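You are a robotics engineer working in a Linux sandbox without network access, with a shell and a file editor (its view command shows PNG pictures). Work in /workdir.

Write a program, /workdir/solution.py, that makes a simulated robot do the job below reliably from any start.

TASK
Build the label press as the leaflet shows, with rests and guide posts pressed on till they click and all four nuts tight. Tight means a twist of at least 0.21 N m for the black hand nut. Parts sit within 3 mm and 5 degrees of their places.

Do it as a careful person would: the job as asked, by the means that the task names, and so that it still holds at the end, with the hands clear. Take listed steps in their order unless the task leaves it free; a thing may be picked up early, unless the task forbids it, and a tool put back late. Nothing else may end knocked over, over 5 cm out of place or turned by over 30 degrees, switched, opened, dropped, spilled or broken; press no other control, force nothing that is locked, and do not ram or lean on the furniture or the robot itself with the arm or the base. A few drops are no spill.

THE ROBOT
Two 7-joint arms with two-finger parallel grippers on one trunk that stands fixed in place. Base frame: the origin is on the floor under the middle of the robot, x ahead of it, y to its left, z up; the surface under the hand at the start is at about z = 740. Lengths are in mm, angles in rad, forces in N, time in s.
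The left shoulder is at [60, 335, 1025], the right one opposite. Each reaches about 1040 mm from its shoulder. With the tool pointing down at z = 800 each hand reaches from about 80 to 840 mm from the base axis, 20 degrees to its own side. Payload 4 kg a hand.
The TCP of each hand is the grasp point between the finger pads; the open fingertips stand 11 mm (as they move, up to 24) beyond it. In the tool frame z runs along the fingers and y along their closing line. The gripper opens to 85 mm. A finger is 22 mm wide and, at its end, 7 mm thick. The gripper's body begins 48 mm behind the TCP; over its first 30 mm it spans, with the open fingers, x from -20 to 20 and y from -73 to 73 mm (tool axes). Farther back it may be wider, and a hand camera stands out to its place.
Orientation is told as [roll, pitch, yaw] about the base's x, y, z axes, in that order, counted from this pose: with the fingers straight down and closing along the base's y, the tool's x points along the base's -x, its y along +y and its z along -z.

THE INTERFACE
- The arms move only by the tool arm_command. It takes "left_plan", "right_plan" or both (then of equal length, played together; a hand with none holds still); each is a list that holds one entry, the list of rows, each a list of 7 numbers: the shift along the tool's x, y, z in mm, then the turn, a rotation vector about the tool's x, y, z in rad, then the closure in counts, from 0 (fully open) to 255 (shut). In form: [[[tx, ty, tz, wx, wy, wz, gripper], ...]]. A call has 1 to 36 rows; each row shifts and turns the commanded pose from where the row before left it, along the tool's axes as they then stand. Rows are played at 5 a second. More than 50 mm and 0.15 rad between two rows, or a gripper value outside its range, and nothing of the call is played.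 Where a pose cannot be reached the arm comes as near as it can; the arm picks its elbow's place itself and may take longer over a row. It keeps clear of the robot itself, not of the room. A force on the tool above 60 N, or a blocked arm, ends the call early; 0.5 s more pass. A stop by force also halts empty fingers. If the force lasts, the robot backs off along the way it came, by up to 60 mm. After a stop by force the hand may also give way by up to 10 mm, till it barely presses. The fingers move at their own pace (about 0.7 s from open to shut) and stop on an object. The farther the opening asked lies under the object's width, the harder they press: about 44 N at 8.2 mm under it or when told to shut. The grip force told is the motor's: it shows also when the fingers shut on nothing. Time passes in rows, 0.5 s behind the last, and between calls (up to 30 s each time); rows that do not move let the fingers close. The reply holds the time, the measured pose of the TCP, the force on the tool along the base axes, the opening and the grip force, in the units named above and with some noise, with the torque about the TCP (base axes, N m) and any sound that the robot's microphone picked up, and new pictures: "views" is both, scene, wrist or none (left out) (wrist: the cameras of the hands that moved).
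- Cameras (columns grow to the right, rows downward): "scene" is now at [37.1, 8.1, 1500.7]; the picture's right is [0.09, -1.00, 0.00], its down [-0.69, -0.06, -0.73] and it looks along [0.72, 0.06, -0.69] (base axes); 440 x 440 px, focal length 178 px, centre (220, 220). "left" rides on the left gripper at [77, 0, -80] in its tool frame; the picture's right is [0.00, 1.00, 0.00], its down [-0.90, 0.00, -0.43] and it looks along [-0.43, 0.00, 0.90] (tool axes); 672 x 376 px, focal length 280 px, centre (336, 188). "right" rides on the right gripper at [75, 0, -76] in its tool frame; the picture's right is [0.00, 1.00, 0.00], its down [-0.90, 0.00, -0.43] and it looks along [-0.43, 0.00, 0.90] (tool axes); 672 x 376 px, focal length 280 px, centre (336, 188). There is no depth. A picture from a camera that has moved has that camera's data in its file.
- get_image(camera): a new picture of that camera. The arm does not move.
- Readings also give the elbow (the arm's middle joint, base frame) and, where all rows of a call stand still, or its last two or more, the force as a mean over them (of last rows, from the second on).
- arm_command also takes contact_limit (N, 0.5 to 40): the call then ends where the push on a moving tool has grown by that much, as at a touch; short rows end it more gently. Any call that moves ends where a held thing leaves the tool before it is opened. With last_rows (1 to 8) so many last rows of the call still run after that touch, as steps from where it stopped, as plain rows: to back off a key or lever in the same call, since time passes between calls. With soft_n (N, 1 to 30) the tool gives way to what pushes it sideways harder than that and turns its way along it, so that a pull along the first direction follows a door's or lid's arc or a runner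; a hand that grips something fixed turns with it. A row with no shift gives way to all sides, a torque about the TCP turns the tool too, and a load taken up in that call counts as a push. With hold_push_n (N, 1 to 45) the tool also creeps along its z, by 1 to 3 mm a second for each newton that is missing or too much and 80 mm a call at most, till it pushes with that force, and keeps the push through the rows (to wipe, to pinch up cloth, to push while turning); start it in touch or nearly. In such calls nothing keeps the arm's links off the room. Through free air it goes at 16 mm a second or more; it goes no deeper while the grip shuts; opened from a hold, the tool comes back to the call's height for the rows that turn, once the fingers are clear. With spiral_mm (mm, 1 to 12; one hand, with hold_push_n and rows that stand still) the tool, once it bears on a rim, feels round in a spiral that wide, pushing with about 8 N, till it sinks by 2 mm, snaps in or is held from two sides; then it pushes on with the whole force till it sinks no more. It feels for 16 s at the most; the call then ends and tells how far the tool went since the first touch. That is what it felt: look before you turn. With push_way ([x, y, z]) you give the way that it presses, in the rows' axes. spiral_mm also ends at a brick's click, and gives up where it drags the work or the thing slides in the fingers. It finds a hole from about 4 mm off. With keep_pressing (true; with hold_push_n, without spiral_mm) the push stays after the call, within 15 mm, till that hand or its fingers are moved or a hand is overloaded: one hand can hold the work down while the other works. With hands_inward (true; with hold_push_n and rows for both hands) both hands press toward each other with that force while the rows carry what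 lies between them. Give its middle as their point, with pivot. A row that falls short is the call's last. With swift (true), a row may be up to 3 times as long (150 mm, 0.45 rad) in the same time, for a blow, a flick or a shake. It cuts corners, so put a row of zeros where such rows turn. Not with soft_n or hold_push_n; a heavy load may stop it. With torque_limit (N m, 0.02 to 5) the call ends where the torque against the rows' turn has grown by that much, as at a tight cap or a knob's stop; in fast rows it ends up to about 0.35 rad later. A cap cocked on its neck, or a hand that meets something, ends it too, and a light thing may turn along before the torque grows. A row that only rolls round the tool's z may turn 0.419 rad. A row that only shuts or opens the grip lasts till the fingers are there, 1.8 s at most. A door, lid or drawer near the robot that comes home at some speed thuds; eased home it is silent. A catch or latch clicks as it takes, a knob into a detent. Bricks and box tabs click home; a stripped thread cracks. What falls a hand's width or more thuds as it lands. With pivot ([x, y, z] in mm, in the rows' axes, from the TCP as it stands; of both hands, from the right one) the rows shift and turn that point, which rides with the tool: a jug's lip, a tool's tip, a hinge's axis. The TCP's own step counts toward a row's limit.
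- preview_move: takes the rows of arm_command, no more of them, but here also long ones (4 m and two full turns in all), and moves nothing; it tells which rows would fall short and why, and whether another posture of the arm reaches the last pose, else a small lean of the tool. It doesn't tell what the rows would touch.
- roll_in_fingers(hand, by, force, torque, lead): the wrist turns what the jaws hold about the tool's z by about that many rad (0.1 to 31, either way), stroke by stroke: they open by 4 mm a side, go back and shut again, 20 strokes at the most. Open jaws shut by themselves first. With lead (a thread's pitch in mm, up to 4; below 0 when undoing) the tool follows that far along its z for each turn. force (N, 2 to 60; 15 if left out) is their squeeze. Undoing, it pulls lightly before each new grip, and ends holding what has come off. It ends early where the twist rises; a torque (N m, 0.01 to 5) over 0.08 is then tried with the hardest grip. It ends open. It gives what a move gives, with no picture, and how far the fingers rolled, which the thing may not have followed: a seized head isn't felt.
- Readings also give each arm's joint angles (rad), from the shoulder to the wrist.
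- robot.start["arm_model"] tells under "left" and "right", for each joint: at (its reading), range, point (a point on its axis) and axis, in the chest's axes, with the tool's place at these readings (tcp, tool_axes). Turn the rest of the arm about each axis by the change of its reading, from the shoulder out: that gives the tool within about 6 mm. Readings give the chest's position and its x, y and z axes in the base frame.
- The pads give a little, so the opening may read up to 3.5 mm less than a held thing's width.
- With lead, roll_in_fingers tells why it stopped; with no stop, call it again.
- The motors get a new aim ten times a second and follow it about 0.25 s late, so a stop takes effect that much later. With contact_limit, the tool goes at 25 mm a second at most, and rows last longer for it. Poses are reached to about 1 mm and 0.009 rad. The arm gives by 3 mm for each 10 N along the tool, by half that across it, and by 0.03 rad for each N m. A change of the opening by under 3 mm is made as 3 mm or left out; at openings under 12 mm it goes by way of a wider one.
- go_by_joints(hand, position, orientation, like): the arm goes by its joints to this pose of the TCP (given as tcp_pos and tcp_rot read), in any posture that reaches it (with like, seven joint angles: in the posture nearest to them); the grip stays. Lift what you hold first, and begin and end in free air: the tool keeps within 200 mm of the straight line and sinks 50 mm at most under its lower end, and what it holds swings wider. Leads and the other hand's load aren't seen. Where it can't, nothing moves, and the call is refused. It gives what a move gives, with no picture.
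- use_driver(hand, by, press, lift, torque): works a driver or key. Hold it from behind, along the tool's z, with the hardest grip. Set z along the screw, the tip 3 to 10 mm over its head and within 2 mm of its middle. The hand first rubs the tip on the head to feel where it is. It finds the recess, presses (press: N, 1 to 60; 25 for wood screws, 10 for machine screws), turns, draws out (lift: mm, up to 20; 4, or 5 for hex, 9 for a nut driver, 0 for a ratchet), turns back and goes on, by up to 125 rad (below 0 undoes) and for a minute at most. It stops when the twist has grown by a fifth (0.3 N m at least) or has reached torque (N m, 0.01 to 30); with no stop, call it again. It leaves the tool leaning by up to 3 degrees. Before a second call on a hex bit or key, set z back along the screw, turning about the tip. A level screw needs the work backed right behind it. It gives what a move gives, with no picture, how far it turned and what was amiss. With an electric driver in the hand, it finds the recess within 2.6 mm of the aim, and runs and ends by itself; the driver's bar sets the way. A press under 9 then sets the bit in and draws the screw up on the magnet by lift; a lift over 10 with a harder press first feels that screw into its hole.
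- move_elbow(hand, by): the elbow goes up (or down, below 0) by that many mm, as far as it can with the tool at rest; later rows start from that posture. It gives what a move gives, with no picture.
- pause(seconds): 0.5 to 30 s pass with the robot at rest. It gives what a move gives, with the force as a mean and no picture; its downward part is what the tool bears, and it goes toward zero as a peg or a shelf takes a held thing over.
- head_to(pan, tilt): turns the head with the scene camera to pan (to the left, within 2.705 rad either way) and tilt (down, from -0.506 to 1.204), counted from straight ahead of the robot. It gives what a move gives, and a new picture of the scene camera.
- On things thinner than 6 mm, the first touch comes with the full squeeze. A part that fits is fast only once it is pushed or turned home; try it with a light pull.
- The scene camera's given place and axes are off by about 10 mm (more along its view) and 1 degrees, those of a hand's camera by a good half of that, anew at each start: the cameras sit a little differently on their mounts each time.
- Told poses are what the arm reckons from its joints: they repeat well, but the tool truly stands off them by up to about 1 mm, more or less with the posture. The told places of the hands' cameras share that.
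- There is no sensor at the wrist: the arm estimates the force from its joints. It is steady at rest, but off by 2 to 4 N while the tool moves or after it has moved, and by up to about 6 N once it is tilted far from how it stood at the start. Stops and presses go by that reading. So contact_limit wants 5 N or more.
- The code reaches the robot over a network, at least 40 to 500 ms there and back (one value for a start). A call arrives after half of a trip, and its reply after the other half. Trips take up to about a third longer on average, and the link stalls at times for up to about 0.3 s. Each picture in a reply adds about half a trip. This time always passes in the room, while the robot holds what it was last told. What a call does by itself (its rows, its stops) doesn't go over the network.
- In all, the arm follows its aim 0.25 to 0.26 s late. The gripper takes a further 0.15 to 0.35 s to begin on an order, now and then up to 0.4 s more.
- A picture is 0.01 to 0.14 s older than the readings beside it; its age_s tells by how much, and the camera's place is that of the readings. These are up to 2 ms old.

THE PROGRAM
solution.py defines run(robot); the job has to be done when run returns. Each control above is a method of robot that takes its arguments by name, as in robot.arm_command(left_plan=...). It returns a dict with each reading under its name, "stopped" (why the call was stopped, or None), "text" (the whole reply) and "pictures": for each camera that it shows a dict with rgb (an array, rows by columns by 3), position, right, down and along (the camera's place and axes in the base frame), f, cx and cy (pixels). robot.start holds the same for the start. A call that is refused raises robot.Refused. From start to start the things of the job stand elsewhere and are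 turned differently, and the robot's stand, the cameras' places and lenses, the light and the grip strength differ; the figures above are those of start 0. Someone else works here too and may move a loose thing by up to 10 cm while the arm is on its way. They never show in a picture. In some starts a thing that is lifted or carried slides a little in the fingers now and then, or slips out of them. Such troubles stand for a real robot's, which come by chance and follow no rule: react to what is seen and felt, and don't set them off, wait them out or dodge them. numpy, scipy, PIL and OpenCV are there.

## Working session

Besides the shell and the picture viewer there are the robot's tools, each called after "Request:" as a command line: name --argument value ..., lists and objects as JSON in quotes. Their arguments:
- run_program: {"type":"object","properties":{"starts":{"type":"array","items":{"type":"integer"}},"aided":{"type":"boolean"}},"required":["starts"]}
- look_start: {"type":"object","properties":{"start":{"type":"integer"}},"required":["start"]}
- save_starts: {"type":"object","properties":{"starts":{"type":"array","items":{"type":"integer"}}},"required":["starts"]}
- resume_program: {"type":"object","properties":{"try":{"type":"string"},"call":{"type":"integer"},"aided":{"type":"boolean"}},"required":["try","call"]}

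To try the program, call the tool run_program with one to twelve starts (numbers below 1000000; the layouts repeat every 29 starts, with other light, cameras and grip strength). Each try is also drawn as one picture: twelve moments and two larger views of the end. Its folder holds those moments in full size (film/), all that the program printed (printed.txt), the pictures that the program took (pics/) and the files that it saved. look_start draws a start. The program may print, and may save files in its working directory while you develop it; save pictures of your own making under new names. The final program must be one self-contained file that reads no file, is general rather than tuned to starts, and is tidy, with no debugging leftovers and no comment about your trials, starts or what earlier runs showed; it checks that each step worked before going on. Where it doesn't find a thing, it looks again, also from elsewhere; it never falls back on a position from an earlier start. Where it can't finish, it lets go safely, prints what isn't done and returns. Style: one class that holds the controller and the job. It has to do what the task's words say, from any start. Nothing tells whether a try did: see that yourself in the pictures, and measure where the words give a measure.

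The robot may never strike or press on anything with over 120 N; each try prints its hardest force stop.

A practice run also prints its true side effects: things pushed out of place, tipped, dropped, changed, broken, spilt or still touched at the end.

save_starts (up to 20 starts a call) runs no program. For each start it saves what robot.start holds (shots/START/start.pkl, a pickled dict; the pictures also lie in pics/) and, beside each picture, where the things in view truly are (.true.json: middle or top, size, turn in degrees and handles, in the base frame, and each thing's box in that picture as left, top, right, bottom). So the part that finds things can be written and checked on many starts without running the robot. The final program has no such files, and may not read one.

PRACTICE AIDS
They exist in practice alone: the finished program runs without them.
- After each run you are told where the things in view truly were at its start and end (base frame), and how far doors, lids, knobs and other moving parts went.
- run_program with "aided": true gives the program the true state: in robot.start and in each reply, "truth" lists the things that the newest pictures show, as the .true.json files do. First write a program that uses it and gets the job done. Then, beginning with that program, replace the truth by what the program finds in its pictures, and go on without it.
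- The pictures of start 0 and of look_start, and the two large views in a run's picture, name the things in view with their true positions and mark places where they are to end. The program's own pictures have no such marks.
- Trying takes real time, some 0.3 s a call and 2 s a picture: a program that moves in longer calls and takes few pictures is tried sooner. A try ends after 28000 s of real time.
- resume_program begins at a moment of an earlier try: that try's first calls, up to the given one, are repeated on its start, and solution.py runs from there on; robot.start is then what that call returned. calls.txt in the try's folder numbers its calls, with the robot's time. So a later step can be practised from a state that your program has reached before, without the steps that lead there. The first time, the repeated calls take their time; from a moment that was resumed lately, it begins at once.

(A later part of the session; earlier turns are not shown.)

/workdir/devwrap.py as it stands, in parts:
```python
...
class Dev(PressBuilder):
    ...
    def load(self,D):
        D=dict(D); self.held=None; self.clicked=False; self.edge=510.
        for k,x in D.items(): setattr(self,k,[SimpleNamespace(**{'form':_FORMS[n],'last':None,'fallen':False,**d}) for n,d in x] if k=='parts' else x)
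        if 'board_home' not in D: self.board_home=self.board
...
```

```bash
cd /workdir; grep -v "^  File\|^    \|^Trace\|^$" runs/021_start120/log.txt | awk '/=== step 1 /,/=== step 2/' | grep -v "^  #" | cut -c1-170; python3 - <<'E'
import pickle,glob
last=None
for n in range(1,400):
    try: D=pickle.load(open(f'/workdir/runs/021_start120/view_{n}.pkl','rb'))
    except Exception: break
    T={t['name']:t for t in D['truth'] or []}
    if 'white platen' in T and 'press board' in T:
        p,b=T['white platen'],T['press board']; k=(round((p['centre'][0]-b['centre'][0])/4),round((p['centre'][1]-b['centre'][1])/4),p['centre'][2],round((p['yaw']-b['yaw'])/3))
        if k!=last: print(n,D['call'],p['centre'],p['yaw'],p['tilt'],'board',b['centre'],b['yaw'])
        last=k
E
grep -n "hardest" runs/021_start120/log.txt | head -1 | cut -c1-60;  grep -n "60 N\|force on the tool" runs/021_start120/log.txt | head -2 | cut -c1-420
```

```text
=== step 1 fit a white platen after call 35 t 88.30
pick white platen <585.4 222.4 740.0 | 0.0 0.0 158.7> right cost 13.48 w 56 72 hd 69 lean 35
  touch 10 left -0.41
picked True
INJECT white platen row 17 of 22
TROUBLE step 1 RuntimeError('the white platen slipped out of the fingers')
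RuntimeError: the white platen slipped out of the fingers
clear_hands
  board <800.9 19.6 765.7 | -0.0 0.0 -6.1> share 0.87 429.40
find white platen [771.8   22.33 784.22] fallen True
closely white platen [775.27  27.39 750.  ] views 20 -> <770.0 20.8 774.0 | 0.0 0.0 -5.5> cpu 3.74
found <770.0 20.8 774.0 | 0.0 0.0 -5.5>
pick white platen <770.0 20.8 774.0 | 0.0 0.0 -5.5> right cost 21.59 w 56 72 hd 84 lean 35
  touch 10 left -0.40
picked True
  held <769.7 23.4 782.6 | -0.0 -0.1 -6.3> share 1.00 moved [ 0.33  1.17 -0.81] [-0.12  0.   -0.22]
  board <799.6 19.1 765.0 | -0.1 0.0 -6.3> share 0.98 179.30
  touch 15 left 3.86
put_on left 0.86
  board <799.9 19.1 765.3 | -0.0 0.1 -6.3> share 0.99 202.50
check True views 1 0.96 [0.2  0.37 0.2 ] [ 0.2  -0.07 -0.07]
=== step 2 fit a red rubber rest after call 71 t 169.40
1 4 [585.0, 222.0, 745.0] -111.0 0 board [800.0, 19.0, 776.0] -96.0
18 46 [770.0, 20.0, 778.0] -96.0 0 board [800.0, 19.0, 776.0] -96.0
25 65 [770.0, 23.0, 788.0] -96.0 0 board [800.0, 19.0, 776.0] -96.0
26 71 [771.0, 22.0, 771.0] -96.0 0 board [800.0, 19.0, 776.0] -96.0
63 240 [577.0, 0.0, 771.0] -90.0 0 board [608.0, 0.0, 776.0] -90.0
155 627 [544.0, 34.0, 771.0] -79.0 0 board [623.0, 25.0, 776.0] -108.0
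159 643 [528.0, -16.0, 771.0] -64.0 0 board [607.0, -5.0, 776.0] -94.0
235 960 [720.0, 11.0, 771.0] -67.0 0 board [799.0, 18.0, 776.0] -97.0
983:  #612 1792.5 r roll_in_fingers [668.8 -52.4 828.3] hd -
134:  #86 203.7 l 22 [711.5  90.4 804.1] hd -21 err [ 2.  -0.7 18.9] [ 0.  -0.6  0.1] F [-2.8, -0.4, 1.5] T [-0.08, -0.22, 0.13] op 0.0/26.0 J [ 0.4  0.9  0.1  1.4 -0.1  0.4  0.1] heard: snap stopped in row 22 (left hand): the force on the tool changed by as much as was asked; the commanded pose now lies on the row's line, as far along as the tool got
278:  #166 385.2 l 15 [738.2 132.9 807.6] hd -21 err [ 0.2 -0.3 14.2] [ 0.1 -0.  -0.4] F [-1.5, -0.7, 0.9] T [-0.13, -0.08, 0.15] op 18.9/36.4 J [ 0.2  0.9 -0.1  1.3  0.   0.5  0.1] stopped in row 13 (left hand): the force on the tool changed by as much as was asked; the commanded pose now lies on the row's line, as far along as the tool got
```

```bash
cd /workdir && ls && wc -l src/* && cat build.sh && sed -n 940,1010p runs/021_start120/log.txt | cut -c1-260
```

```text
body.txt
build.sh
cal0L.npy
dev.py
devwrap.py
e1.py
e2.py
e3.py
ev.py
fake.py
fix0.pkl
fix7.pkl
geo.py
lg.sh
lib0.py
lib1.py
m1.py
m10.py
m11.py
m12.py
m13.py
m14.py
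m15.py
m16.py
m17.py
m18.py
m19.py
m2.py
m20.py
m21.py
m22.py
m23.py
m24.py
m25.py
m26.py
m27.py
m28.py
m29.py
m3.py
m4.py
m5.py
m6.py
m7.py
m8.py
m9.pkl
m9.py
mk.sh
mkres.py
mont.py
pics
runs
shots
sm.sh
solution.py
src
src_v1
src_v2
src_v3
src_v4
start0
t1.py
t_res.py
t_slip.py
tab.py
tr.py
v
   81 src/a_geom.py
  197 src/b_shapes.py
  112 src/c_parts.py
  172 src/d_fit.py
  247 src/e_find.py
  138 src/f_arm.py
  118 src/g_ctl.py
  147 src/h_1_look.py
  193 src/h_2_hands.py
  258 src/h_3_job.py
 1663 total
#!/bin/bash
cd /workdir; cat src/a_geom.py src/b_shapes.py src/c_parts.py src/d_fit.py src/e_find.py src/f_arm.py src/g_ctl.py $(ls src/h_*.py 2>/dev/null) "$@" > solution.py; python3 -c "import ast;ast.parse(open('/workdir/solution.py').read())"
  #588 1734.1 r go_by_joints [ 489.7 -529.5  979.9] hd 0 err [-0.3  0.5 -0.1] [ 0.1 -0.1  0.1] F [-1.1, -1.8, -1.1] T [0.33, -0.22, -0.09] op 84.7/0.1 J [-0.7  0.2 -0.2  1.9 -0.3  0.6  0.8] 
closely brass strip [620.34  -4.09 750.  ] views 146 -> <675.4 1.7 796.0 | 0.2 2.6 -178.8> cpu 4.77
found <675.4 1.7 796.0 | 0.2 2.6 -178.8>
pick brass strip <675.4 1.7 796.0 | 0.2 2.6 -178.8> left cost 9.09 w 19 35 hd -89 lean 25
  #589 1742.8 l 17 [673.9   6.1 899.9] hd -89 err [-0.1 -0.2 -0.1] [-0.   0.1  0.2] F [-0.2, -0.2, -1.4] T [-0.27, 0.14, 0.09] op 85.1/0.0 J [ 0.2  0.9 -0.4  1.  -0.1  1.   1.2] 
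  #590 view 150 left
  #591 1745.0 l 4 [674.4   6.  865.8] hd -89 err [ 0.1 -0.2  0.8] [-0.3 -0.2 -0.1] F [-2.6, 0.9, -0.8] T [-0.46, -0.2, 0.12] op 35.1/0.1 J [ 0.1  1.  -0.4  1.  -0.1  1.   1.3] 
  #592 1748.0 l 12 [674.2   6.7 825. ] hd -89 err [-0.1  0.5 -0. ] [ 0.1  0.2 -0. ] F [-1.1, -0.1, -0.7] T [-0.16, -0.03, 0.07] op 35.1/0.0 J [ 0.1  1.  -0.4  1.1 -0.1  0.9  1.3] 
  touch 10 left -0.02
  #593 1749.2 l 1 [674.1   6.7 824.9] hd -89 err [-0.2  0.5 -0.1] [ 0.1  0.3 -0.1] F [-1.1, 0.0, -0.5] T [-0.23, 0.0, 0.06] op 19.2/36.2 J [ 0.1  1.  -0.4  1.1 -0.1  0.9  1.3] 
picked True
  #594 1752.2 l 12 [674.9   8.2 856.7] hd -89 err [-0.5  0.5 -0.2] [ 0.1 -0.2 -0. ] F [0.2, -0.4, -3.0] T [-0.09, 0.14, 0.07] op 19.2/35.8 J [ 0.1  1.  -0.4  1.  -0.1  1.   1.3] 
  #595 view 151 left
  held <675.6 3.1 827.6 | -0.4 0.1 -179.6> share 0.95 moved [ 0.1   0.35 -0.19] [-0.04  0.3  -0.23]
  board <607.6 1.8 765.8 | -0.1 -0.0 0.8> share 0.85 525.60
  #596 1753.5 l 2 [675.4   8.3 849.8] hd -89 err [0.5 0.3 0.4] [-0.1  0.4  0.1] F [-2.9, -0.3, -3.0] T [-0.14, -0.3, 0.11] op 19.2/35.6 J [ 0.1  1.  -0.4  1.  -0.1  1.   1.3] 
  #597 1758.1 l 20 [675.4   7.3 825.1] hd -89 err [ 0.5 -0.7  3.2] [-0.1 -0.2  0.1] F [-3.1, -0.1, 2.5] T [-0.03, -0.12, 0.1] op 19.2/35.7 J [ 0.1  1.1 -0.4  1.  -0.1  1.   1.3] 
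  touch 15 left 3.17
put_on left 0.17
  #598 1759.7 l 1 [675.4   7.4 825.4] hd -89 err [ 0.5 -0.6  3.5] [-0.1 -0.1  0.1] F [-0.9, -1.1, 0.2] T [-0.03, -0.01, 0.08] op 26.3/0.1 J [ 0.1  1.1 -0.4  1.  -0.1  1.   1.3] 
  #599 1761.3 l 5 [674.9   7.2 900.9] hd -89 err [-0.  -0.8  1. ] [-0.1 -0.1  0.2] F [-2.4, 0.8, -1.1] T [-0.36, -0.24, 0.06] op 26.3/0.0 J [ 0.1  1.  -0.4  0.9 -0.1  1.1  1.2] 
  #600 1762.9 l 1 [675.    7.3 900.7] hd -89 err [ 0.1 -0.7  0.8] [-0.1 -0.1  0.1] F [-2.4, 1.0, -1.2] T [-0.4, -0.25, 0.08] op 84.7/0.0 J [ 0.1  1.  -0.4  0.9 -0.1  1.1  1.2] 
  #601 view 152 left
  board <607.6 1.7 765.9 | -0.1 0.1 0.7> share 0.87 773.60
check True views 1 1.00 [-0.07 -0.38  0.75] [-0.13  0.02  0.37]
=== step 15 fit a black hand nut after call 601 t 1762.90
pick black hand nut <636.8 -324.8 739.9 | 0.0 0.0 -68.9> right cost 3.37 w 29.50 45.50 hd 6 lean 0
  #602 1767.2 l 17 [490.2 530.  979.7] hd -0 err [ 0.2 -0.  -0.3] [-0.2 -0.3 -0.1] F [-1.2, 0.3, -1.6] T [-0.29, -0.34, -0.04] op 84.7/0.1 J [-0.7  0.2 -0.1  1.9 -0.4  0.6  0.9] 
  #603 1770.5 r 13 [ 637.3 -326.3  841.1] hd 6 err [ 0.5 -1.5 -1.1] [-0.   0.2 -0.3] F [-0.8, -1.7, 1.9] T [0.24, -0.12, 0.02] op 84.7/0.1 J [-0.   0.8 -0.   1.3  0.   1.   0.1] 
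  #604 view 153 right
  #605 1772.0 r 4 [ 635.7 -324.1  807.6] hd 6 err [0.  0.5 0.4] [-0.1 -0.2  0.2] F [-1.3, -1.1, 1.0] T [0.17, -0.19, 0.06] op 44.8/0.1 J [-0.   0.9 -0.   1.3  0.   0.9  0.1] 
  #606 1775.1 r 12 [ 635.8 -324.3  767.1] hd 6 err [ 0.1  0.3 -0.1] [-0.   0.3  0.2] F [-0.5, -1.8, 2.2] T [0.33, -0.05, -0.02] op 44.8/0.1 J [-0.   0.9 -0.   1.3  0.   0.9  0.1] 
  touch 10 left -0.07
  #607 1776.8 r 1 [ 635.8 -324.3  767.1] hd 6 err [ 0.1  0.3 -0.1] [-0.   0.3 -0.2] F [-1.0, -2.0, 1.8] T [0.37, -0.15, -0.02] op 29.6/35.9 J [-0.   0.9 -0.   1.3  0.   0.9  0.1] 
picked True
  #608 1781.9 r 22 [677.3 -51.8 855.6] hd 30 err [ 1.   0.4 -0.1] [ 0.1  0.3 -0.1] F [0.1, -2.6, 1.1] T [0.38, -0.01, -0.16] op 29.6/35.5 J [ 0.4  1.1 -0.1  0.7  0.1  1.4  0.1] 
  #609 view 154 right
  held <675.8 -52.1 827.2 | -0.2 0.3 -44.4> share 0.92 moved [-1.16  0.71 -1.2 ] [ 0.01 -0.01 -0.  ]
  board <607.3 1.9 765.7 | -0.0 0.0 0.5> share 0.80 726.40
  #610 1783.2 r 2 [677.6 -52.7 849. ] hd 30 err [ 0.4 -0.5 -0. ] [ 0.1 -0.3  0. ] F [-0.5, -0.6, 0.9] T [0.11, -0.02, -0.08] op 29.6/36.2 J [ 0.4  1.1 -0.1  0.7  0.1  1.4  0.1] 
  #611 1785.6 r 9 [676.5 -53.  841.8] hd 30 err [-0.7 -0.8  3.8] [-0.1  0.4  0. ] F [-1.4, -2.1, 0.7] T [0.23, 0.07, -0.11] op 29.6/36.6 J [ 0.4  1.1 -0.1  0.7  0.1  1.4  0.1] stopped in row 9 (right hand): the force on the tool changed by as much as was asked
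  touch 7 left 3.78
put_on left 8.28
  #612 1792.5 r roll_in_fingers [668.8 -52.4 828.3] hd -114 err [ -7.7   0.6 -13.5] [  -4.2    0.1 -144.7] F [-1.6, -0.1, -11.8] T [0.18, 0.12, -0.05] op 29.2/35.3 J [ 0.5  1.1  0.3  0.7 -0.3  1.4 -2.3] stops so far: 1, the hardest at 60 N stopped: the force o
  #613 1796.3 r 8 [673.3 -48.6 844.7] hd 22 err [ 4.5  3.8 16.4] [ 1.  -1.4  0.4] F [-2.2, 1.4, 3.4] T [0.52, -0.11, -0.13] op 29.6/2.4 J [ 0.2  1.2 -0.7  0.7  0.6  1.4 -0.3] stops so far: 1, the hardest at 60 N
  #614 1797.7 r 4 [672.2 -47.9 837.9] hd 30 err [-1.1  0.7  1.4] [0.  0.3 0. ] F [-2.7, 3.6, 4.0] T [0.23, -0.07, -0.04] op 29.6/2.5 J [ 0.2  1.2 -0.7  0.7  0.7  1.4 -0.2] stops so far: 1, the hardest at 60 N
  #615 1861.7 r roll_in_fingers [667.9 -49.9 835.5] hd -130 err [-5.4 -1.3 -1. ] [  -1.1   -0.2 -160.2] F [-0.6, -1.6, 1.3] T [0.17, -0.11, -0.09] op 44.0/0.0 J [ 0.5  1.1  0.4  0.8 -0.3  1.3 -2.6] stops so far: 1, the hardest at 60 N fingers rolled: 15.359 st
  #616 1864.5 r 8 [668.  -50.4 835.5] hd 8 err [ 0.1 -0.5  0. ] [-0.  -0.2  0.1] F [-0.6, -0.7, 0.5] T [0.06, -0.01, -0.11] op 44.0/0.1 J [ 0.2  1.2 -0.8  0.8  0.7  1.4 -0.6] stops so far: 1, the hardest at 60 N
  #617 1866.1 r 5 [668.4 -49.6 836.4] hd 30 err [ 0.5  0.3 -0.1] [-0.1 -0.  -0.2] F [0.0, -2.2, 0.5] T [0.38, 0.02, -0.12] op 44.0/0.1 J [ 0.2  1.2 -0.8  0.8  0.8  1.4 -0.2] stops so far: 1, the hardest at 60 N
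  #618 1934.6 r roll_in_fingers [667.9 -49.5 834.6] hd 7 err [ 0.   0.4 -1.9] [ -0.6   0.1 -23.6] F [-1.1, -1.9, 1.5] T [0.32, -0.02, -0.03] op 45.1/0.1 J [ 0.4  1.1 -0.2  0.8  0.2  1.3 -0.4] stops so far: 1, the hardest at 60 N fingers rolled: 12.444 strokes:
  #619 1935.6 r 2 [668.1 -49.3 834.1] hd 18 err [ 0.2  0.2 -0.5] [-0.2 -0.2 -0.2] F [0.2, -2.1, 0.3] T [0.2, 0.09, -0.12] op 45.1/0.0 J [ 0.4  1.1 -0.2  0.8  0.2  1.3 -0.2] stops so far: 1, the hardest at 60 N
  #620 1936.8 r 3 [668.4 -49.9 836.7] hd 30 err [ 0.5 -0.4  0.2] [-0.1 -0.1 -0.2] F [-1.4, -3.0, 0.3] T [0.43, -0.15, -0.15] op 45.1/0.1 J [ 0.3  1.1 -0.3  0.8  0.3  1.3 -0. ] stops so far: 1, the hardest at 60 N
  #621 1950.4 r roll_in_fingers [668.  -49.6 836.8] hd 0 err [ 0.1 -0.1  0.3] [ -0.3   0.2 -30.1] F [-0.7, -1.5, 0.7] T [0.15, -0.04, -0.05] op 44.4/0.1 J [ 0.4  1.1 -0.2  0.8  0.2  1.3 -0.5] stops so far: 1, the hardest at 60 N fingers rolled: 0.384 strokes: 
  #622 1951.8 r 3 [667.9 -49.4 836.8] hd 28 err [-0.1  0.2  0. ] [-0.  -0.2  0.1] F [-0.8, -2.4, 0.4] T [0.37, -0.11, -0.1] op 44.4/0.1 J [ 0.3  1.1 -0.5  0.8  0.5  1.4 -0.2] stops so far: 1, the hardest at 60 N
  #623 1952.8 r 2 [667.8 -49.7 835.9] hd 30 err [-0.2 -0.1 -0.6] [-0.1  0.  -0.3] F [-0.5, -1.6, 0.0] T [0.29, -0.03, -0.12] op 44.4/0.1 J [ 0.3  1.1 -0.5  0.8  0.5  1.4 -0.1] stops so far: 1, the hardest at 60 N
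  #624 1953.7 r 1 [667.8 -49.6 836.1] hd 30 err [-0.2  0.  -0.4] [-0.1  0.  -0.3] F [-0.6, -1.5, 0.1] T [0.28, -0.05, -0.12] op 44.4/0.0 J [ 0.3  1.1 -0.5  0.8  0.5  1.4 -0.1] stops so far: 1, the hardest at 60 N
  #625 1955.3 r 5 [668.  -49.3 908. ] hd 30 err [ 0.   0.3 -0.5] [-0.1  0.  -0.3] F [-0.4, -1.8, -0.2] T [0.28, 0.03, -0.21] op 44.4/0.1 J [ 0.3  1.1 -0.5  0.6  0.5  1.5 -0.1] stops so far: 1, the hardest at 60 N
  #626 1957.2 r 1 [668.  -49.4 908.2] hd 30 err [ 0.   0.2 -0.3] [-0.1  0.  -0.3] F [-0.1, -2.1, 0.5] T [0.29, 0.12, -0.16] op 85.1/0.1 J [ 0.3  1.1 -0.5  0.6  0.5  1.5 -0.1] stops so far: 1, the hardest at 60 N
  #627 view 155 right
  board <599.2 5.1 765.5 | 0.1 0.2 0.4> share 0.37 966.00
TROUBLE step 15 RuntimeError('the board is not where it was')
Traceback (most recent call last):
  File "solution.py", line 1751, in go
    try: step()
         ~~~~^^
  File "solution.py", line 1602, in fit_part
    self.see_board(self.look(hand))
    ~~~~~~~~~~~~~~^^^^^^^^^^^^^^^^^
  File "solution.py", line 1716, in see_board
    try: return super().see_board(view,*a,**k)
                ~~~~~~~~~~~~~~~~~^^^^^^^^^^^^^
```

```bash
cd /workdir && cat src/h_3_job.py
```

```text
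    # ------------------------------------------------------------ sliding the board

    def handle(self, hand, goal):
        """How a hand holds the board by a guide post or its bare pin: pose on the board, width."""
        place = pose((-70, 105.5 * SIDE[hand], 0))
        grips = ([(x, 0, 4, 0, 19) for x in (0, -5, -10)] if self.filled(place)
                 else [(0, 0, 2.5, 0, 10)])
        points = carry(inverse(self.board), self.obstacles(POST, self.board @ place))
        points = points[norm(points[:, :2] - place[:2, 3]) > 11]
        plan = cheapest(
            SimpleNamespace(hand=hand, tool=tool, width=grip[4], cost=-grip[0] + sum(
                awkwardness(hand, board @ tool, grip[4] + 14, carry(board, points))
                for board in (self.board, goal)))
            for grip, lean, turn in product(grips, rad([25, 35, 45]), np.arange(-8, 9) * ROUND)
            for tool in [place @ flat(0, 0, 0, turn) @ grip_pose(grip, lean)])
        if not plan:
            raise RuntimeError("the board cannot be reached")
        return plan

    def lane(self, goal, count=6):
        """The board's poses on its way to the goal."""
        return [flat(*(self.board + share * (goal - self.board))[:3, 3],
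                     (1 - share) * yaw_of(self.board) + share * yaw_of(goal))
                for share in np.linspace(0, 1, count)]

    def in_the_way(self, goal):
        """The loose parts that the board would meet, or come to stand too close to."""
        return [part for part in self.loose() if any(
            distance_to(BOARD, board, carry(part.frame, surface_of(part.form))) < room
            for board, room in zip(self.lane(goal), (-2, 6, 6, 6, 6, 25)))
            and lowest(part.form, part.frame) < BOARD_TOP - 5]

    def slide_board(self, goal):
        """Slides the board over the table with both hands, unless its way proves not to be free."""
        plans = {hand: self.handle(hand, goal) for hand in SIDE}
        tools = {}
        self.park("right")
        for hand, plan in plans.items():
            self.closure[hand] = 0.0
            self.travel(hand, raised(self.board @ plan.tool, HOVER))
            view = self.look(hand)
            tools[hand] = self.see_board(view) @ plan.tool
            self.take_in(view)
        if self.missing() or self.in_the_way(goal):
            return
        if not all(self.come_down(hand, tools[hand], plan.width + 14) for hand, plan in plans.items()):
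            raise RuntimeError("the board cannot be gripped")
        self.closure = {hand: closure_for(0) for hand in SIDE}
        self.play({hand: [self.aim[hand]] for hand in SIDE})
        if not all(self.grips(plan) for plan in plans.values()):
            raise RuntimeError("the board cannot be gripped")
        start, ahead = self.board, (goal - self.board)[:3, 3]
        goal = shifted(goal, 3 * ahead / max(norm(ahead), 3))      # the arms give a little
        count = int(norm(ahead) / 8 + abs(yaw_of(goal) - yaw_of(start)) / 0.04) + 3
        self.play({hand: [board @ inverse(start) @ self.aim[hand] for board in self.lane(goal, count)]
                   for hand in SIDE})
        self.board = on_table(self.tool("left") @ inverse(plans["left"].tool))
        self.closure = {hand: closure_for(plans[hand].width + 14) for hand in SIDE}
        self.play({hand: [self.aim[hand]] for hand in SIDE})
        self.play({hand: [raised(self.aim[hand], z) for z in (10, 40, 75, 100)] for hand in SIDE})
        self.see_board(self.look("left"))

    def move_board(self, goals):
        """Clears the way to the one of the goals that takes least, and slides the board there."""
        for _ in range(12):
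            self.account_for_parts()
            if any(alike(self.board, goal, 5, 0.04) for goal in goals):
                return
            goal = min(goals, key=lambda goal: len(self.in_the_way(goal)))
            parts = self.in_the_way(goal)
            if not parts:
                self.slide_board(goal)
            elif not self.set_aside(parts[0], parts[0].frame[:3, 3],
                                    [(BOARD, board) for board in self.lane(goal)]):
                self.stand_up(parts[0])
        raise RuntimeError("the board could not be moved")

    def draw_board_near(self, form, goal, leans):
        """Keeps the board where the step can be done and its feet stay well on the table.
        The nuts need it close by, since they are turned with the hand straight down."""
        least, best, most = (105, 130, 500) if form.clicks or form is PLATEN else (92, 99, 140)
        if not (least < self.board[0, 3] - self.edge < most
                and self.plan(SimpleNamespace(form=form, frame=goal), goal, leans)):
            self.move_board([flat(self.edge + best, y, BOARD_TOP) for y in (0, 10, -10)])

    # ------------------------------------------------------------ fitting the parts

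    def see_held(self, view, plan):
        """Measures how the part sits in the fingers."""
        form, frame = plan.part.form, view.tool @ plan.held
        about = flat(*carry(view.tool, (0, 0, 15))[:2], frame[2, 3], heading_of(view.tool))
        spread = (2, 2, 1.5, *np.array([2, 2, 6]) * 1e-4 * radius_of(form))
        frame, share, _ = fit([view], form, frame, spread, (), (6, 4, 3, 2, 1.5), about)
        if share < 0.45:
            raise RuntimeError(f"the {form.name} is not in the fingers as it should be")
        plan.held = inverse(view.tool) @ frame
        return frame

    def line_up(self, plan, place, height):
        """Holds the part over its place on the board; gives the tool's pose with the part home."""
        hand, form = plan.hand, plan.part.form
        for _ in range(3):
            view = self.look(hand)
            held = self.see_held(view, plan)
            seat = self.see_board(view, [(form, held)]) @ place @ plan.goal_turn
            seat = flat(*seat[:3, 3], yaw_of(held if form.period == ROUND else seat))
            tool = seat @ inverse(plan.held)
            self.aim[hand] = view.tool
            if alike(seat, raised(held, seat[2, 3] - held[2, 3]), 3, 0.03):
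                break
            self.move(hand, raised(tool, height))
        return tool

    def put_on(self, plan, place, entry):
        """Sets the held part onto its pins or studs; gives the tool's pose with the part home.
        A part with holes that comes down on their tips feels round for them."""
        hand, form = plan.hand, plan.part.form
        limit, deepest, enough = 15, -3, 0.6 * (entry if form.clicks else min(entry, 8))
        if form is NUT:
            limit, deepest, enough = 7, entry - 7, entry - 2
        for _ in range(3):
            tool = self.line_up(plan, place, entry + 12)
            if self.move(hand, raised(tool, entry + 4), step=8):
                break
            if self.touch(hand, raised(tool, deepest), limit) + deepest > enough and form is not BAR:
                self.play({hand: [self.aim[hand]] * 5}, hold_push_n=max(8, limit - 3), spiral_mm=3,
                          push_way=(-self.tool(hand)[2, :3]).tolist())
                self.aim[hand] = self.tool(hand)
            if self.tool(hand)[2, 3] - tool[2, 3] < enough or form is NUT:
                return tool
            self.move(hand, raised(tool, entry + 12), step=8)
        raise RuntimeError(f"the {form.name} would not go on")

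    def press_on(self, plan, tool):
        """Lets go of a rest or post and presses it down with the fingertips till it clicks."""
        hand = plan.hand
        top = carry(tool @ plan.held, (0, 0, plan.part.form.rods[:, 4].max()))
        press = shifted(tool, top - carry(tool, (-8, 0, fingertip(0))))
        self.let_go(hand, plan.width + 8, 45)
        for force in (26, 33, 40):
            if not self.clicked:
                self.set_jaws(hand, 0)
                self.move(hand, raised(press, 12))
                self.touch(hand, raised(press, -18), force)
                self.move(hand, raised(press, 30))
        return self.clicked

    def tighten(self, plan, tool):
        """Screws the held nut down till the twist has twice risen to well over what is asked."""
        hand, turned, stops = plan.hand, 0.0, 0
        self.held = None
        while stops < 2 and turned < 100:
            before = self.reading[hand + "_joint angles"][6]
            stops += "rose to the torque" in self.call(
                "roll_in_fingers", hand=hand, by=31, lead=1.25, torque=0.42 if turned < 55 else 0.3)
            rolled = re.search(r"fingers rolled: (\S+)", self.reading["text"])
            turned += max(float(rolled[1]) if rolled else 0, 5)
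            self.aim[hand], self.closure[hand] = self.tool(hand), closure_for(self.opening(hand))
            back = SIDE[hand] * (before - self.reading[hand + "_joint angles"][6])
            self.play({hand: [self.aim[hand] @ flat(0, 0, 0, turn)
                              for turn in np.linspace(0, back, int(abs(back) / 0.35) + 2)]})
            self.move(hand, pose([*self.aim[hand][:2, 3], tool[2, 3] + 3], tool[:3, :3]), step=4)
        return stops > 0

    def sits(self, hand, form, place):
        """Whether the pictures show a part in its place; in doubt, from several sides."""
        views = [self.look(hand)]
        for _ in range(2):
            seat = self.see_board(views[0], [(form, self.board @ place)]) @ place
            frame, share, _ = fit(views, form, seat, (2, 2, 2, 0.02, 0.02, 0.02), self.things())
            if share > 0.6 and alike(seat, frame, 3, rad(4)):
                return True
            if len(views) == 1:
                views = self.look_round(seat[:3, 3])
        return False

    def fit_part(self, form, place, entry):
        """One step of the leaflet. A nut has to come tight, a rest or post has to click, and
        any other part has to show in its place."""
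        if self.filled(place):
            return
        leans, reached = ((0.0,), raised(place, entry)) if form is NUT else (LEANS, place)
        self.account_for_parts()
        self.draw_board_near(form, self.board @ reached, leans)
        plan = self.take(form, self.board @ reached, leans)
        hand, part = plan.hand, plan.part
        self.bring(plan, raised(self.board @ place @ plan.goal_turn, entry + 12))
        self.clicked = False
        tool = self.put_on(plan, place, entry)
        self.lose(part, self.board @ place)
        fasten = self.tighten if form is NUT else self.press_on if form.clicks else None
        if fasten and fasten(plan, tool):
            part.place = place
        self.let_go(hand, max(plan.width + 8, self.opening(hand)), (tool - self.aim[hand])[2, 3] + HOVER)
        self.set_jaws(hand, 85)
        if fasten:
            self.see_board(self.look(hand))
        elif self.sits(hand, form, place):
            part.place = place
        if part.place is None:
            raise RuntimeError(f"the {form.name} does not sit in its place")

    # ------------------------------------------------------------ the whole job

    def clear_hands(self):
        """Sets down what is held, and takes both hands up and away."""
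        for hand in SIDE:
            self.aim[hand] = self.tool(hand)
        if self.held:
            plan = self.held
            now = self.tool(plan.hand) @ plan.held
            for spot in self.free_spots(plan.part, now[:3, 3], [now]):
                if awkwardness(plan.hand, spot @ inverse(plan.held), plan.opening,
                               self.obstacles(plan.part.form, spot, plan.part)) < np.inf:
                    self.put_down(plan, spot)
                    self.lose(plan.part, spot)
                    break
        for hand in SIDE:
            if self.aim[hand][2, 3] < 900:
                self.let_go(hand, self.opening(hand) + 10, 50)
        self.park(*SIDE)

    def attempt(self, step):
        """Does a step; after a mishap it clears the hands, looks at the board and tries again."""
        for number in range(6):
            try:
                if number:
                    self.clear_hands()
                if number and self.board is not None:
                    self.see_board(self.look_at("left", self.board[:3, 3], 290, rad(-20)), (), 110)
                return step()
            except (RuntimeError, self.robot.Refused) as error:
                trouble = error
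        raise trouble

    def steps(self):
        return [("look over the table", self.survey),
                *((f"fit a {form.name}", partial(self.fit_part, form, pose(place), entry))
                  for form, place, entry in STEPS),
                ("slide the press back", lambda: self.move_board([self.board_home]))]

    def build(self):
        steps = self.steps()
        try:
            while steps:
                self.attempt(steps[0][1])
                steps.pop(0)
            print("The press is built.")
        except Exception as error:
            print(f"Stopped: {error}. Not done: {', '.join(name for name, _ in steps)}.")
        try:
            self.attempt(self.clear_hands)
        except Exception as error:
            print(f"The hands could not be taken clear: {error}.")


def run(robot):
    PressBuilder(robot).build()
```

```bash
cd /workdir && cat src/a_geom.py src/b_shapes.py src/c_parts.py
```

```text
import re
from functools import lru_cache, partial
from itertools import islice, product
from types import SimpleNamespace

import cv2
import numpy as np
from scipy.spatial.transform import Rotation

rad = np.radians


# ---------------------------------------------------------------- poses (4 x 4, mm)

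def pose(position=(0, 0, 0), turn=(0, 0, 0)):
    """A pose from a position and a rotation vector or matrix."""
    result = np.eye(4)
    turn = np.asarray(turn, float)
    result[:3, :3] = turn if turn.ndim == 2 else cv2.Rodrigues(turn)[0]
    result[:3, 3] = position
    return result


def flat(x, y, z, yaw=0.0):
    return pose((x, y, z), (0, 0, yaw))


def inverse(frame):
    return pose(-frame[:3, :3].T @ frame[:3, 3], frame[:3, :3].T)


def carry(frame, points):
    return np.asarray(points, float) @ frame[:3, :3].T + frame[:3, 3]


def shifted(frame, by):
    return pose(frame[:3, 3] + by, frame[:3, :3])


def raised(frame, by):
    return shifted(frame, (0, 0, by))


def at_least(frame, height):
    return raised(frame, max(0, height - frame[2, 3]))


def turn_of(frame):
    return Rotation.from_matrix(frame[:3, :3]).as_rotvec()


def yaw_of(frame):
    return np.arctan2(frame[1, 0] - frame[0, 1], frame[0, 0] + frame[1, 1])


def tilt_of(frame):
    return np.arccos(np.clip(frame[2, 2], -1, 1))


def wrap(angle, period=2 * np.pi):
    return (angle + period / 2) % period - period / 2


def norm(vector):
    return np.linalg.norm(vector, axis=-1)


def alike(a, b, distance, angle):
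    return norm((a - b)[:3, 3]) < distance and norm(turn_of(inverse(a) @ b)) < angle


def about_point(frame, point, turn):
    """A pose turned about a point of its own by a rotation vector in its own axes."""
    return frame @ pose(point, turn) @ pose(-np.asarray(point))


def tool_pose(position, heading, lean):
    """The fingers lean from straight down toward the heading; the camera is on top."""
    return flat(*position, heading) @ pose(turn=(0, -lean, 0)) @ pose(turn=(np.pi, 0, 0))


# ---------------------------------------------------------------- shapes
# An edge sample is a row [x, y, z, tangent (3), painted, weight, wall], where wall is how far
# along z its twin edge lies. Boxes are (x0, x1, y0, y1, z0, z1), rods (x, y, radius, z0, z1).

def line(a, b, weight=1.0, painted=False, wall=0.0, step=3.0, most=50):
    a, b = np.array(a, float), np.array(b, float)
    count = np.clip(int(norm(b - a) / step + 0.37), 2, most)
    points = a + np.outer((np.arange(count) + 0.5) / count, b - a)
    return np.c_[points, np.tile([*(b - a) / norm(b - a), painted, weight, wall], (count, 1))]


def circle(x, y, z, radius, weight=1.0, painted=False, wall=0.0, count=24):
    angle = np.arange(count) * 2 * np.pi / count
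    c, s, one = np.cos(angle), np.sin(angle), np.ones(count)
    return np.c_[x + radius * c, y + radius * s, z * one, -s, c, 0 * one,
                 painted * one, weight * one, wall * one]


def rectangle(x0, x1, y0, y1, z, **style):
    corners = [(x0, y0, z), (x1, y0, z), (x1, y1, z), (x0, y1, z)]
    return np.vstack([line(corners[i - 1], corners[i], **style) for i in range(4)])


def uprights(x0, x1, y0, y1, z0, z1, **style):
    return np.vstack([line((x, y, z0), (x, y, z1), **style) for x in (x0, x1) for y in (y0, y1)])


def shape(edges=(), boxes=(), rods=(), outlined=(), clicks=False, tumbles=True, **facts):
    """Edges to look for, solids that hide things, and rods whose outline shows."""
    return SimpleNamespace(edges=np.vstack([np.zeros((0, 9)), *edges]),
                           boxes=np.array(boxes, float).reshape(-1, 6),
                           rods=np.array(rods, float).reshape(-1, 5),
                           outlined=outlined, clicks=clicks, tumbles=tumbles, **facts)


def merged(members):
    """One shape from (shape, shift) members."""
    def moved(rods, by):
        return np.reshape(rods, (-1, 5)) + (by[0], by[1], 0, by[2], by[2])

    return shape([form.edges + (*by, 0, 0, 0, 0, 0, 0) for form, by in members],
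                 np.vstack([form.boxes + np.repeat(by, 2) for form, by in members]),
                 np.vstack([moved(form.rods, by) for form, by in members]),
                 np.vstack([moved(form.outlined, by) for form, by in members]))


def pieces_of(form):
    """Each solid of a shape as a shape of its own."""
    if not hasattr(form, "pieces"):
        form.pieces = [shape(boxes=box) for box in form.boxes] + [shape(rods=r) for r in form.rods]
    return form.pieces


def edges_from(form, eye):
    """The edge samples of a shape, with the outlines of its rods as seen from eye."""
    found = [form.edges]
    for x, y, radius, z0, z1 in form.outlined:
        away = max(np.hypot(eye[0] - x, eye[1] - y), radius + 1e-3)
        for side in (-1, 1):
            angle = np.arctan2(eye[1] - y, eye[0] - x) + side * np.arccos(radius / away)
            at = (x + radius * np.cos(angle), y + radius * np.sin(angle))
            found.append(line((*at, z0), (*at, z1), step=2.0))
    return np.vstack(found)


def hidden(form, points, eye, slack=0.25):
    """Which points (in the shape's frame) the shape's solids hide from the eye."""
    way = eye - points
    way = np.where(np.abs(way) < 1e-6, 1e-6, way)[:, None]
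    points = points[:, None]
    result = np.zeros(len(points), bool)
    if len(form.boxes):
        a = (form.boxes[:, ::2] + slack - points) / way
        b = (form.boxes[:, 1::2] - slack - points) / way
        enter, leave = np.minimum(a, b).max(2), np.maximum(a, b).min(2)
        result |= (np.maximum(enter, 0) < np.minimum(leave, 1)).any(1)
    if len(form.rods):
        offset = points[..., :2] - form.rods[:, :2]
        a = (way[..., :2] ** 2).sum(2)
        b = (offset * way[..., :2]).sum(2)
        root = np.sqrt(np.maximum(b * b - a * ((offset ** 2).sum(2)
                                               - (form.rods[:, 2] - slack) ** 2), 0))
        low = (form.rods[:, 3] + slack - points[..., 2]) / way[..., 2]
        high = (form.rods[:, 4] - slack - points[..., 2]) / way[..., 2]
        enter = np.maximum((-b - root) / a, np.minimum(low, high))
        leave = np.minimum((-b + root) / a, np.maximum(low, high))
        result |= (np.maximum(enter, 0) < np.minimum(leave, 1)).any(1)
    return result


def fingertip(opening):
    """How far the fingertips stand beyond the TCP."""
    return 11.0 + np.sqrt(57.15 ** 2 - (opening / 2 - 4.9) ** 2) - 43.05


def gripper_shape(opening):
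    tip, half = fingertip(opening), opening / 2
    boxes = [(-36, 36, -40, 40, -140, -80)]
    for x, inner, outer, z0, z1 in ((11, half, half + 7, tip - 38, tip),
                                    (8, half + 7, half + 12, tip - 44, tip - 18),
                                    (10, half + 1, half + 18, tip - 52, tip - 36),
                                    (14, half + 6, half + 29, tip - 62, tip - 49),
                                    (20, half, min(half + 40, 73), -80, tip - 60)):
        boxes += [(-x, x, inner, outer, z0, z1), (-x, x, -outer, -inner, z0, z1)]
    return shape(boxes=boxes)


def surface_of(form, step=3.0):
    """Points all over a shape's solids."""
    if not hasattr(form, "surface"):
        points = []
        for box in form.boxes:
            ticks = [np.linspace(a, b, int((b - a) / step) + 2) for a, b in box.reshape(3, 2)]
            grid = np.stack(np.meshgrid(*ticks), -1).reshape(-1, 3)
            points.append(grid[((grid == box[::2]) | (grid == box[1::2])).any(1)])
        for x, y, radius, z0, z1 in form.rods:
            rings = [(z, radius) for z in np.linspace(z0, z1, int((z1 - z0) / step) + 2)]
            rings += [(z, r) for z in (z0, z1) for r in np.arange(1, radius, step)]
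            points += [circle(x, y, z, r, count=int(2 * r) + 4)[:, :3] for z, r in rings]
        form.surface = np.vstack(points)
    return form.surface


@lru_cache(None)
def hand_shape(opening):
    """The gripper with its camera and the wrist."""
    form = shape(boxes=[*gripper_shape(opening).boxes,
                        (36, 100, -65, 65, -115, -65), (-45, 45, -45, 45, -310, -140)])
    surface_of(form, 8.0)
    return form


def lowest(form, frame):
    return carry(frame, surface_of(form))[:, 2].min()


def body_of(form):
    """The main solids of a shape, which have its colour."""
    return getattr(form, "body", form)


def middle_of(form):
    points = surface_of(body_of(form))
    return (points.min(0) + points.max(0)) / 2


def inside_of(form):
    """Points a little under the surface of a shape's body."""
    return np.vstack([points - 0.3 * np.clip(points - middle_of(piece), -5, 5)
                      for piece in pieces_of(body_of(form)) for points in [surface_of(piece)]])


def radius_of(form):
    return norm(form.edges[:, :2]).max()


def distances_to(form, frame, points):
    """How far each point is from a shape's solids; below zero inside them."""
    points = carry(inverse(frame), points)[:, None]
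    boxes, rods = form.boxes, form.rods
    beyond_box = np.maximum(boxes[:, ::2] - points, points - boxes[:, 1::2])
    beyond_rod = np.dstack([norm(points[..., :2] - rods[:, :2]) - rods[:, 2],
                            np.maximum(rods[:, 3] - points[..., 2], points[..., 2] - rods[:, 4])])
    return np.hstack([norm(np.maximum(beyond, 0)) + np.minimum(beyond.max(2), 0)
                      for beyond in (beyond_box, beyond_rod)]).min(1)


def distance_to(form, frame, points):
    return distances_to(form, frame, points).min(initial=1e3)


def points_of(things):
    return np.vstack([carry(frame, surface_of(form)) for form, frame in things])


def cells_of(points):
    cells = np.clip((points[..., :2] + (0, 800)) / 4, 0, 399).astype(int)
    return cells[..., 0], cells[..., 1]


def height_map(things):
    """How high the table and the things on it stand, in cells of 4 mm."""
    points, ground = points_of(things), np.full((400, 400), TABLE)
    np.maximum.at(ground, cells_of(points), points[:, 2])
    return ground


def depths_in(ground, points):
    return ground[cells_of(points)] - points[..., 2]


def overlap(a, b):
    """Whether two things, each a shape and its pose, take up much the same room."""
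    return any((distances_to(*one, carry(frame, inside_of(form))) < -1).mean() > 0.15
               for one, (form, frame) in ((a, b), (b, a)))


# ---------------------------------------------------------------- the press and its parts
# Each part's frame: x toward the back of the press, y to the left, z up from its underside.
# The board's frame lies in its top face. A grip is (x, y, z of the fingers' lowest corner,
# heading, width); "period" is the turn about z after which a part is the same again.

TABLE = 740.0
BOARD_TOP = TABLE + 25.5
TABLE_AREA = (512.0, 1000.0, -645.0, 645.0)
QUARTER = np.pi / 2
ROUND = rad(15)


def board_shape():
    edges = [rectangle(-119.6, 119.6, -134.6, 134.6, 0, wall=-25.5, step=6),
             rectangle(-119.6, 119.6, -134.6, 134.6, -25.5, weight=0.5, wall=25.5, step=6),
             rectangle(-60.5, 0.5, -52.5, 52.5, 0, painted=True),
             rectangle(53, 63, -80, 80, 14, weight=0.5)]
    rods = []
    for side in (-1, 1):
        edges += [circle(-95, side * 60, 0, 11.3, painted=True),
                  circle(-70, side * 105.5, 0, 11.3, painted=True)]
        for x, y, radius, height in ((-30, 35, 4, 6.5), (-95, 60, 4, 6.5), (-70, 105.5, 5, 14),
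                                     (64, 112, 4, 31.5), (106, 112, 4, 45.5)):
            rods.append((x, side * y, radius, 0, height))
            edges.append(circle(x, side * y, height, radius - 0.5, weight=0.3, count=12))
    boxes = [(-120, 120, -135, 135, TABLE - BOARD_TOP, 0), (53, 63, -80, 80, 0, 14)]
    return shape(edges, boxes, rods, name="press board", colour="brown", count=1,
                 face=0.0, period=2 * np.pi)


def slab_shape(x, y, height, holes, groove=None, **facts):
    """A block with two through holes; groove is the level of the face that has one."""
    edges = [uprights(-x, x, -y, y, 0, height, weight=0.4)]
    for z in (0, height):
        spans = ((-x, -5.2), (5.2, x)) if z == groove else ((-x, x),)
        edges += [rectangle(*span, -y, y, z, wall=height - 2 * z, step=2.5, most=26)
                  for span in spans]
        edges += [circle(*hole, z, 4.5, wall=height - 2 * z) for hole in holes]
    return shape(edges, [(-x, x, -y, y, 0, height)], face=height, period=np.pi, **facts)


def round_shape(body, stubs=(), rings=(), **facts):
    """The body and the stubs on its ends are (radius, z0, z1); rings are (z, radius, weight)."""
    radius, z0, z1 = body
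    edges = [circle(0, 0, z0, radius, weight=0.6, wall=z1 - z0, count=32),
             circle(0, 0, z1, radius, wall=z0 - z1, count=32)]
    edges += [circle(0, 0, z, r, weight=weight, count=32) for z, r, weight in rings]
    return shape(edges, rods=[(0, 0, *rod) for rod in (body, *stubs)], outlined=[(0, 0, *body)],
                 body=shape(rods=(0, 0, *body)), face=z1, period=ROUND, **facts)


def bar_shape():
    edges = [rectangle(-21, 21, -100, 100, 10, most=36)]
    boxes, rods = [(-21, 21, -100, 100, 0, 10), (8, 16, -124, 124, 1, 9)], []
    for side in (-1, 1):
        edges += [circle(-5, side * 55, 36, 3.4, count=16)]
        edges += [line((x, side * 103, 5), (x, side * 122, 5), weight=0.25) for x in (8, 16)]
        rods.append((-5, side * 55, 4, 10, 36))
    grips = [(-5, side * 55, 12.5, heading, 8) for side in (-1, 1) for heading in (0, np.pi)]
    return shape(edges, boxes, rods, name="hinge bar", colour="steel", count=1, face=10.0,
                 body=shape(boxes=boxes[0]), period=2 * np.pi, tumbles=False, grips=grips)


def screen_shape():
    edges = [rectangle(-75.7, 75.7, -95, 95, 17, step=5), rectangle(-56, 56, -75, 75, 17, step=5),
             rectangle(60.3, 109.9, -74.7, 74.7, 17.8, step=5)]
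    edges += [circle(95.9, side * 55, 17.8, 4.5) for side in (-1, 1)]
    wood = [(-75.7, -56, -95, 95, 0, 17), (56, 75.7, -95, 95, 0, 17),
            (-75.7, 75.7, 75, 95, 0, 17), (-75.7, 75.7, -95, -75, 0, 17)]
    grips = [(25, side * 85, 3.5, heading, 20) for side in (-1, 1) for heading in (0, np.pi)]
    boxes = wood + [(60.3, 109.9, -75, 75, 15, 17.8), (-56, 56, -75, 75, -0.2, 0.4)]
    return shape(edges, boxes, name="printing screen", colour="wood", body=shape(boxes=wood),
                 count=1, face=17.0, period=2 * np.pi, tumbles=False, grips=grips)


BOARD = board_shape()
BAR = bar_shape()
SCREEN = screen_shape()
PLATEN = slab_shape(28, 50, 9, [(0, -35), (0, 35)], name="white platen", colour="white", count=1,
                    grips=[(0, 0, 1.8, QUARTER, 56)])
STRIP = slab_shape(9.5, 74.8, 9.3, [(0, -55), (0, 55)], name="brass strip", colour="brass", count=1,
                   grips=[(0, 0, 1.8, QUARTER, 19)])
BLOCK = slab_shape(33, 11, 20, [(-21, 0), (21, 0)], groove=20, name="blue bearing block",
                   colour="blue", count=2, grips=[(-3, 0, 2.5, 0, 22), (0, 0, 2.5, QUARTER, 66)])
TOP = slab_shape(33, 11, 14, [(-21, 0), (21, 0)], groove=0, name="yellow bearing top",
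                 colour="yellow", count=2, grips=[(19, 0, 2, 0, 22), (0, 0, 2, QUARTER, 66)])
REST = round_shape((9, 0, 11.6), (), [(0, 4.7, 1)], name="red rubber rest", colour="red", count=2,
                   clicks=True, grips=[(0, 0, 2, 0, 18)])
POST = round_shape((9.5, 0, 25), [(4.5, 25, 30)], [(30, 4.5, 0.4), (0, 5.2, 1)],
                   name="white guide post", colour="white", count=2,
                   clicks=True, grips=[(0, 0, 4, 0, 19), (-7, 0, 4, 0, 19)])
NUT = round_shape((14.8, 4.5, 15.5), [(8.3, 0, 4.5)],
                  [(15.5, 7.5, 1), (15.5, 4.3, 1), (0, 8.3, 1), (0, 4.5, 1)],
                  name="black hand nut", colour="black", count=4, grips=[(0, 0, 3, 0, 29.5)])
PARTS = (SCREEN, BAR, PLATEN, STRIP, BLOCK, TOP, NUT, POST, REST)

# The leaflet's steps: the part, its place on the board, and the height over that place at
# which it first meets its pins or studs.
STEPS = (
    (PLATEN, (-30, 0, 0), 6.5),
    (REST, (-95, 60, 0), 6.5), (REST, (-95, -60, 0), 6.5),
    (POST, (-70, 105.5, 0), 14), (POST, (-70, -105.5, 0), 14),
    (BLOCK, (85, 112, 0), 45.5), (BLOCK, (85, -112, 0), 45.5),
    (BAR, (73, 0, 14), 8),
    (TOP, (85, 112, 20), 25.5), (TOP, (85, -112, 20), 25.5),
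    (NUT, (106, -112, 34), 11.5), (NUT, (106, 112, 34), 11.5),
    (SCREEN, (-27.9, 0, 12.3), 26),
    (STRIP, (68, 0, 30), 20.5),
    (NUT, (68, -55, 39.5), 11.5), (NUT, (68, 55, 39.5), 11.5),
)
```

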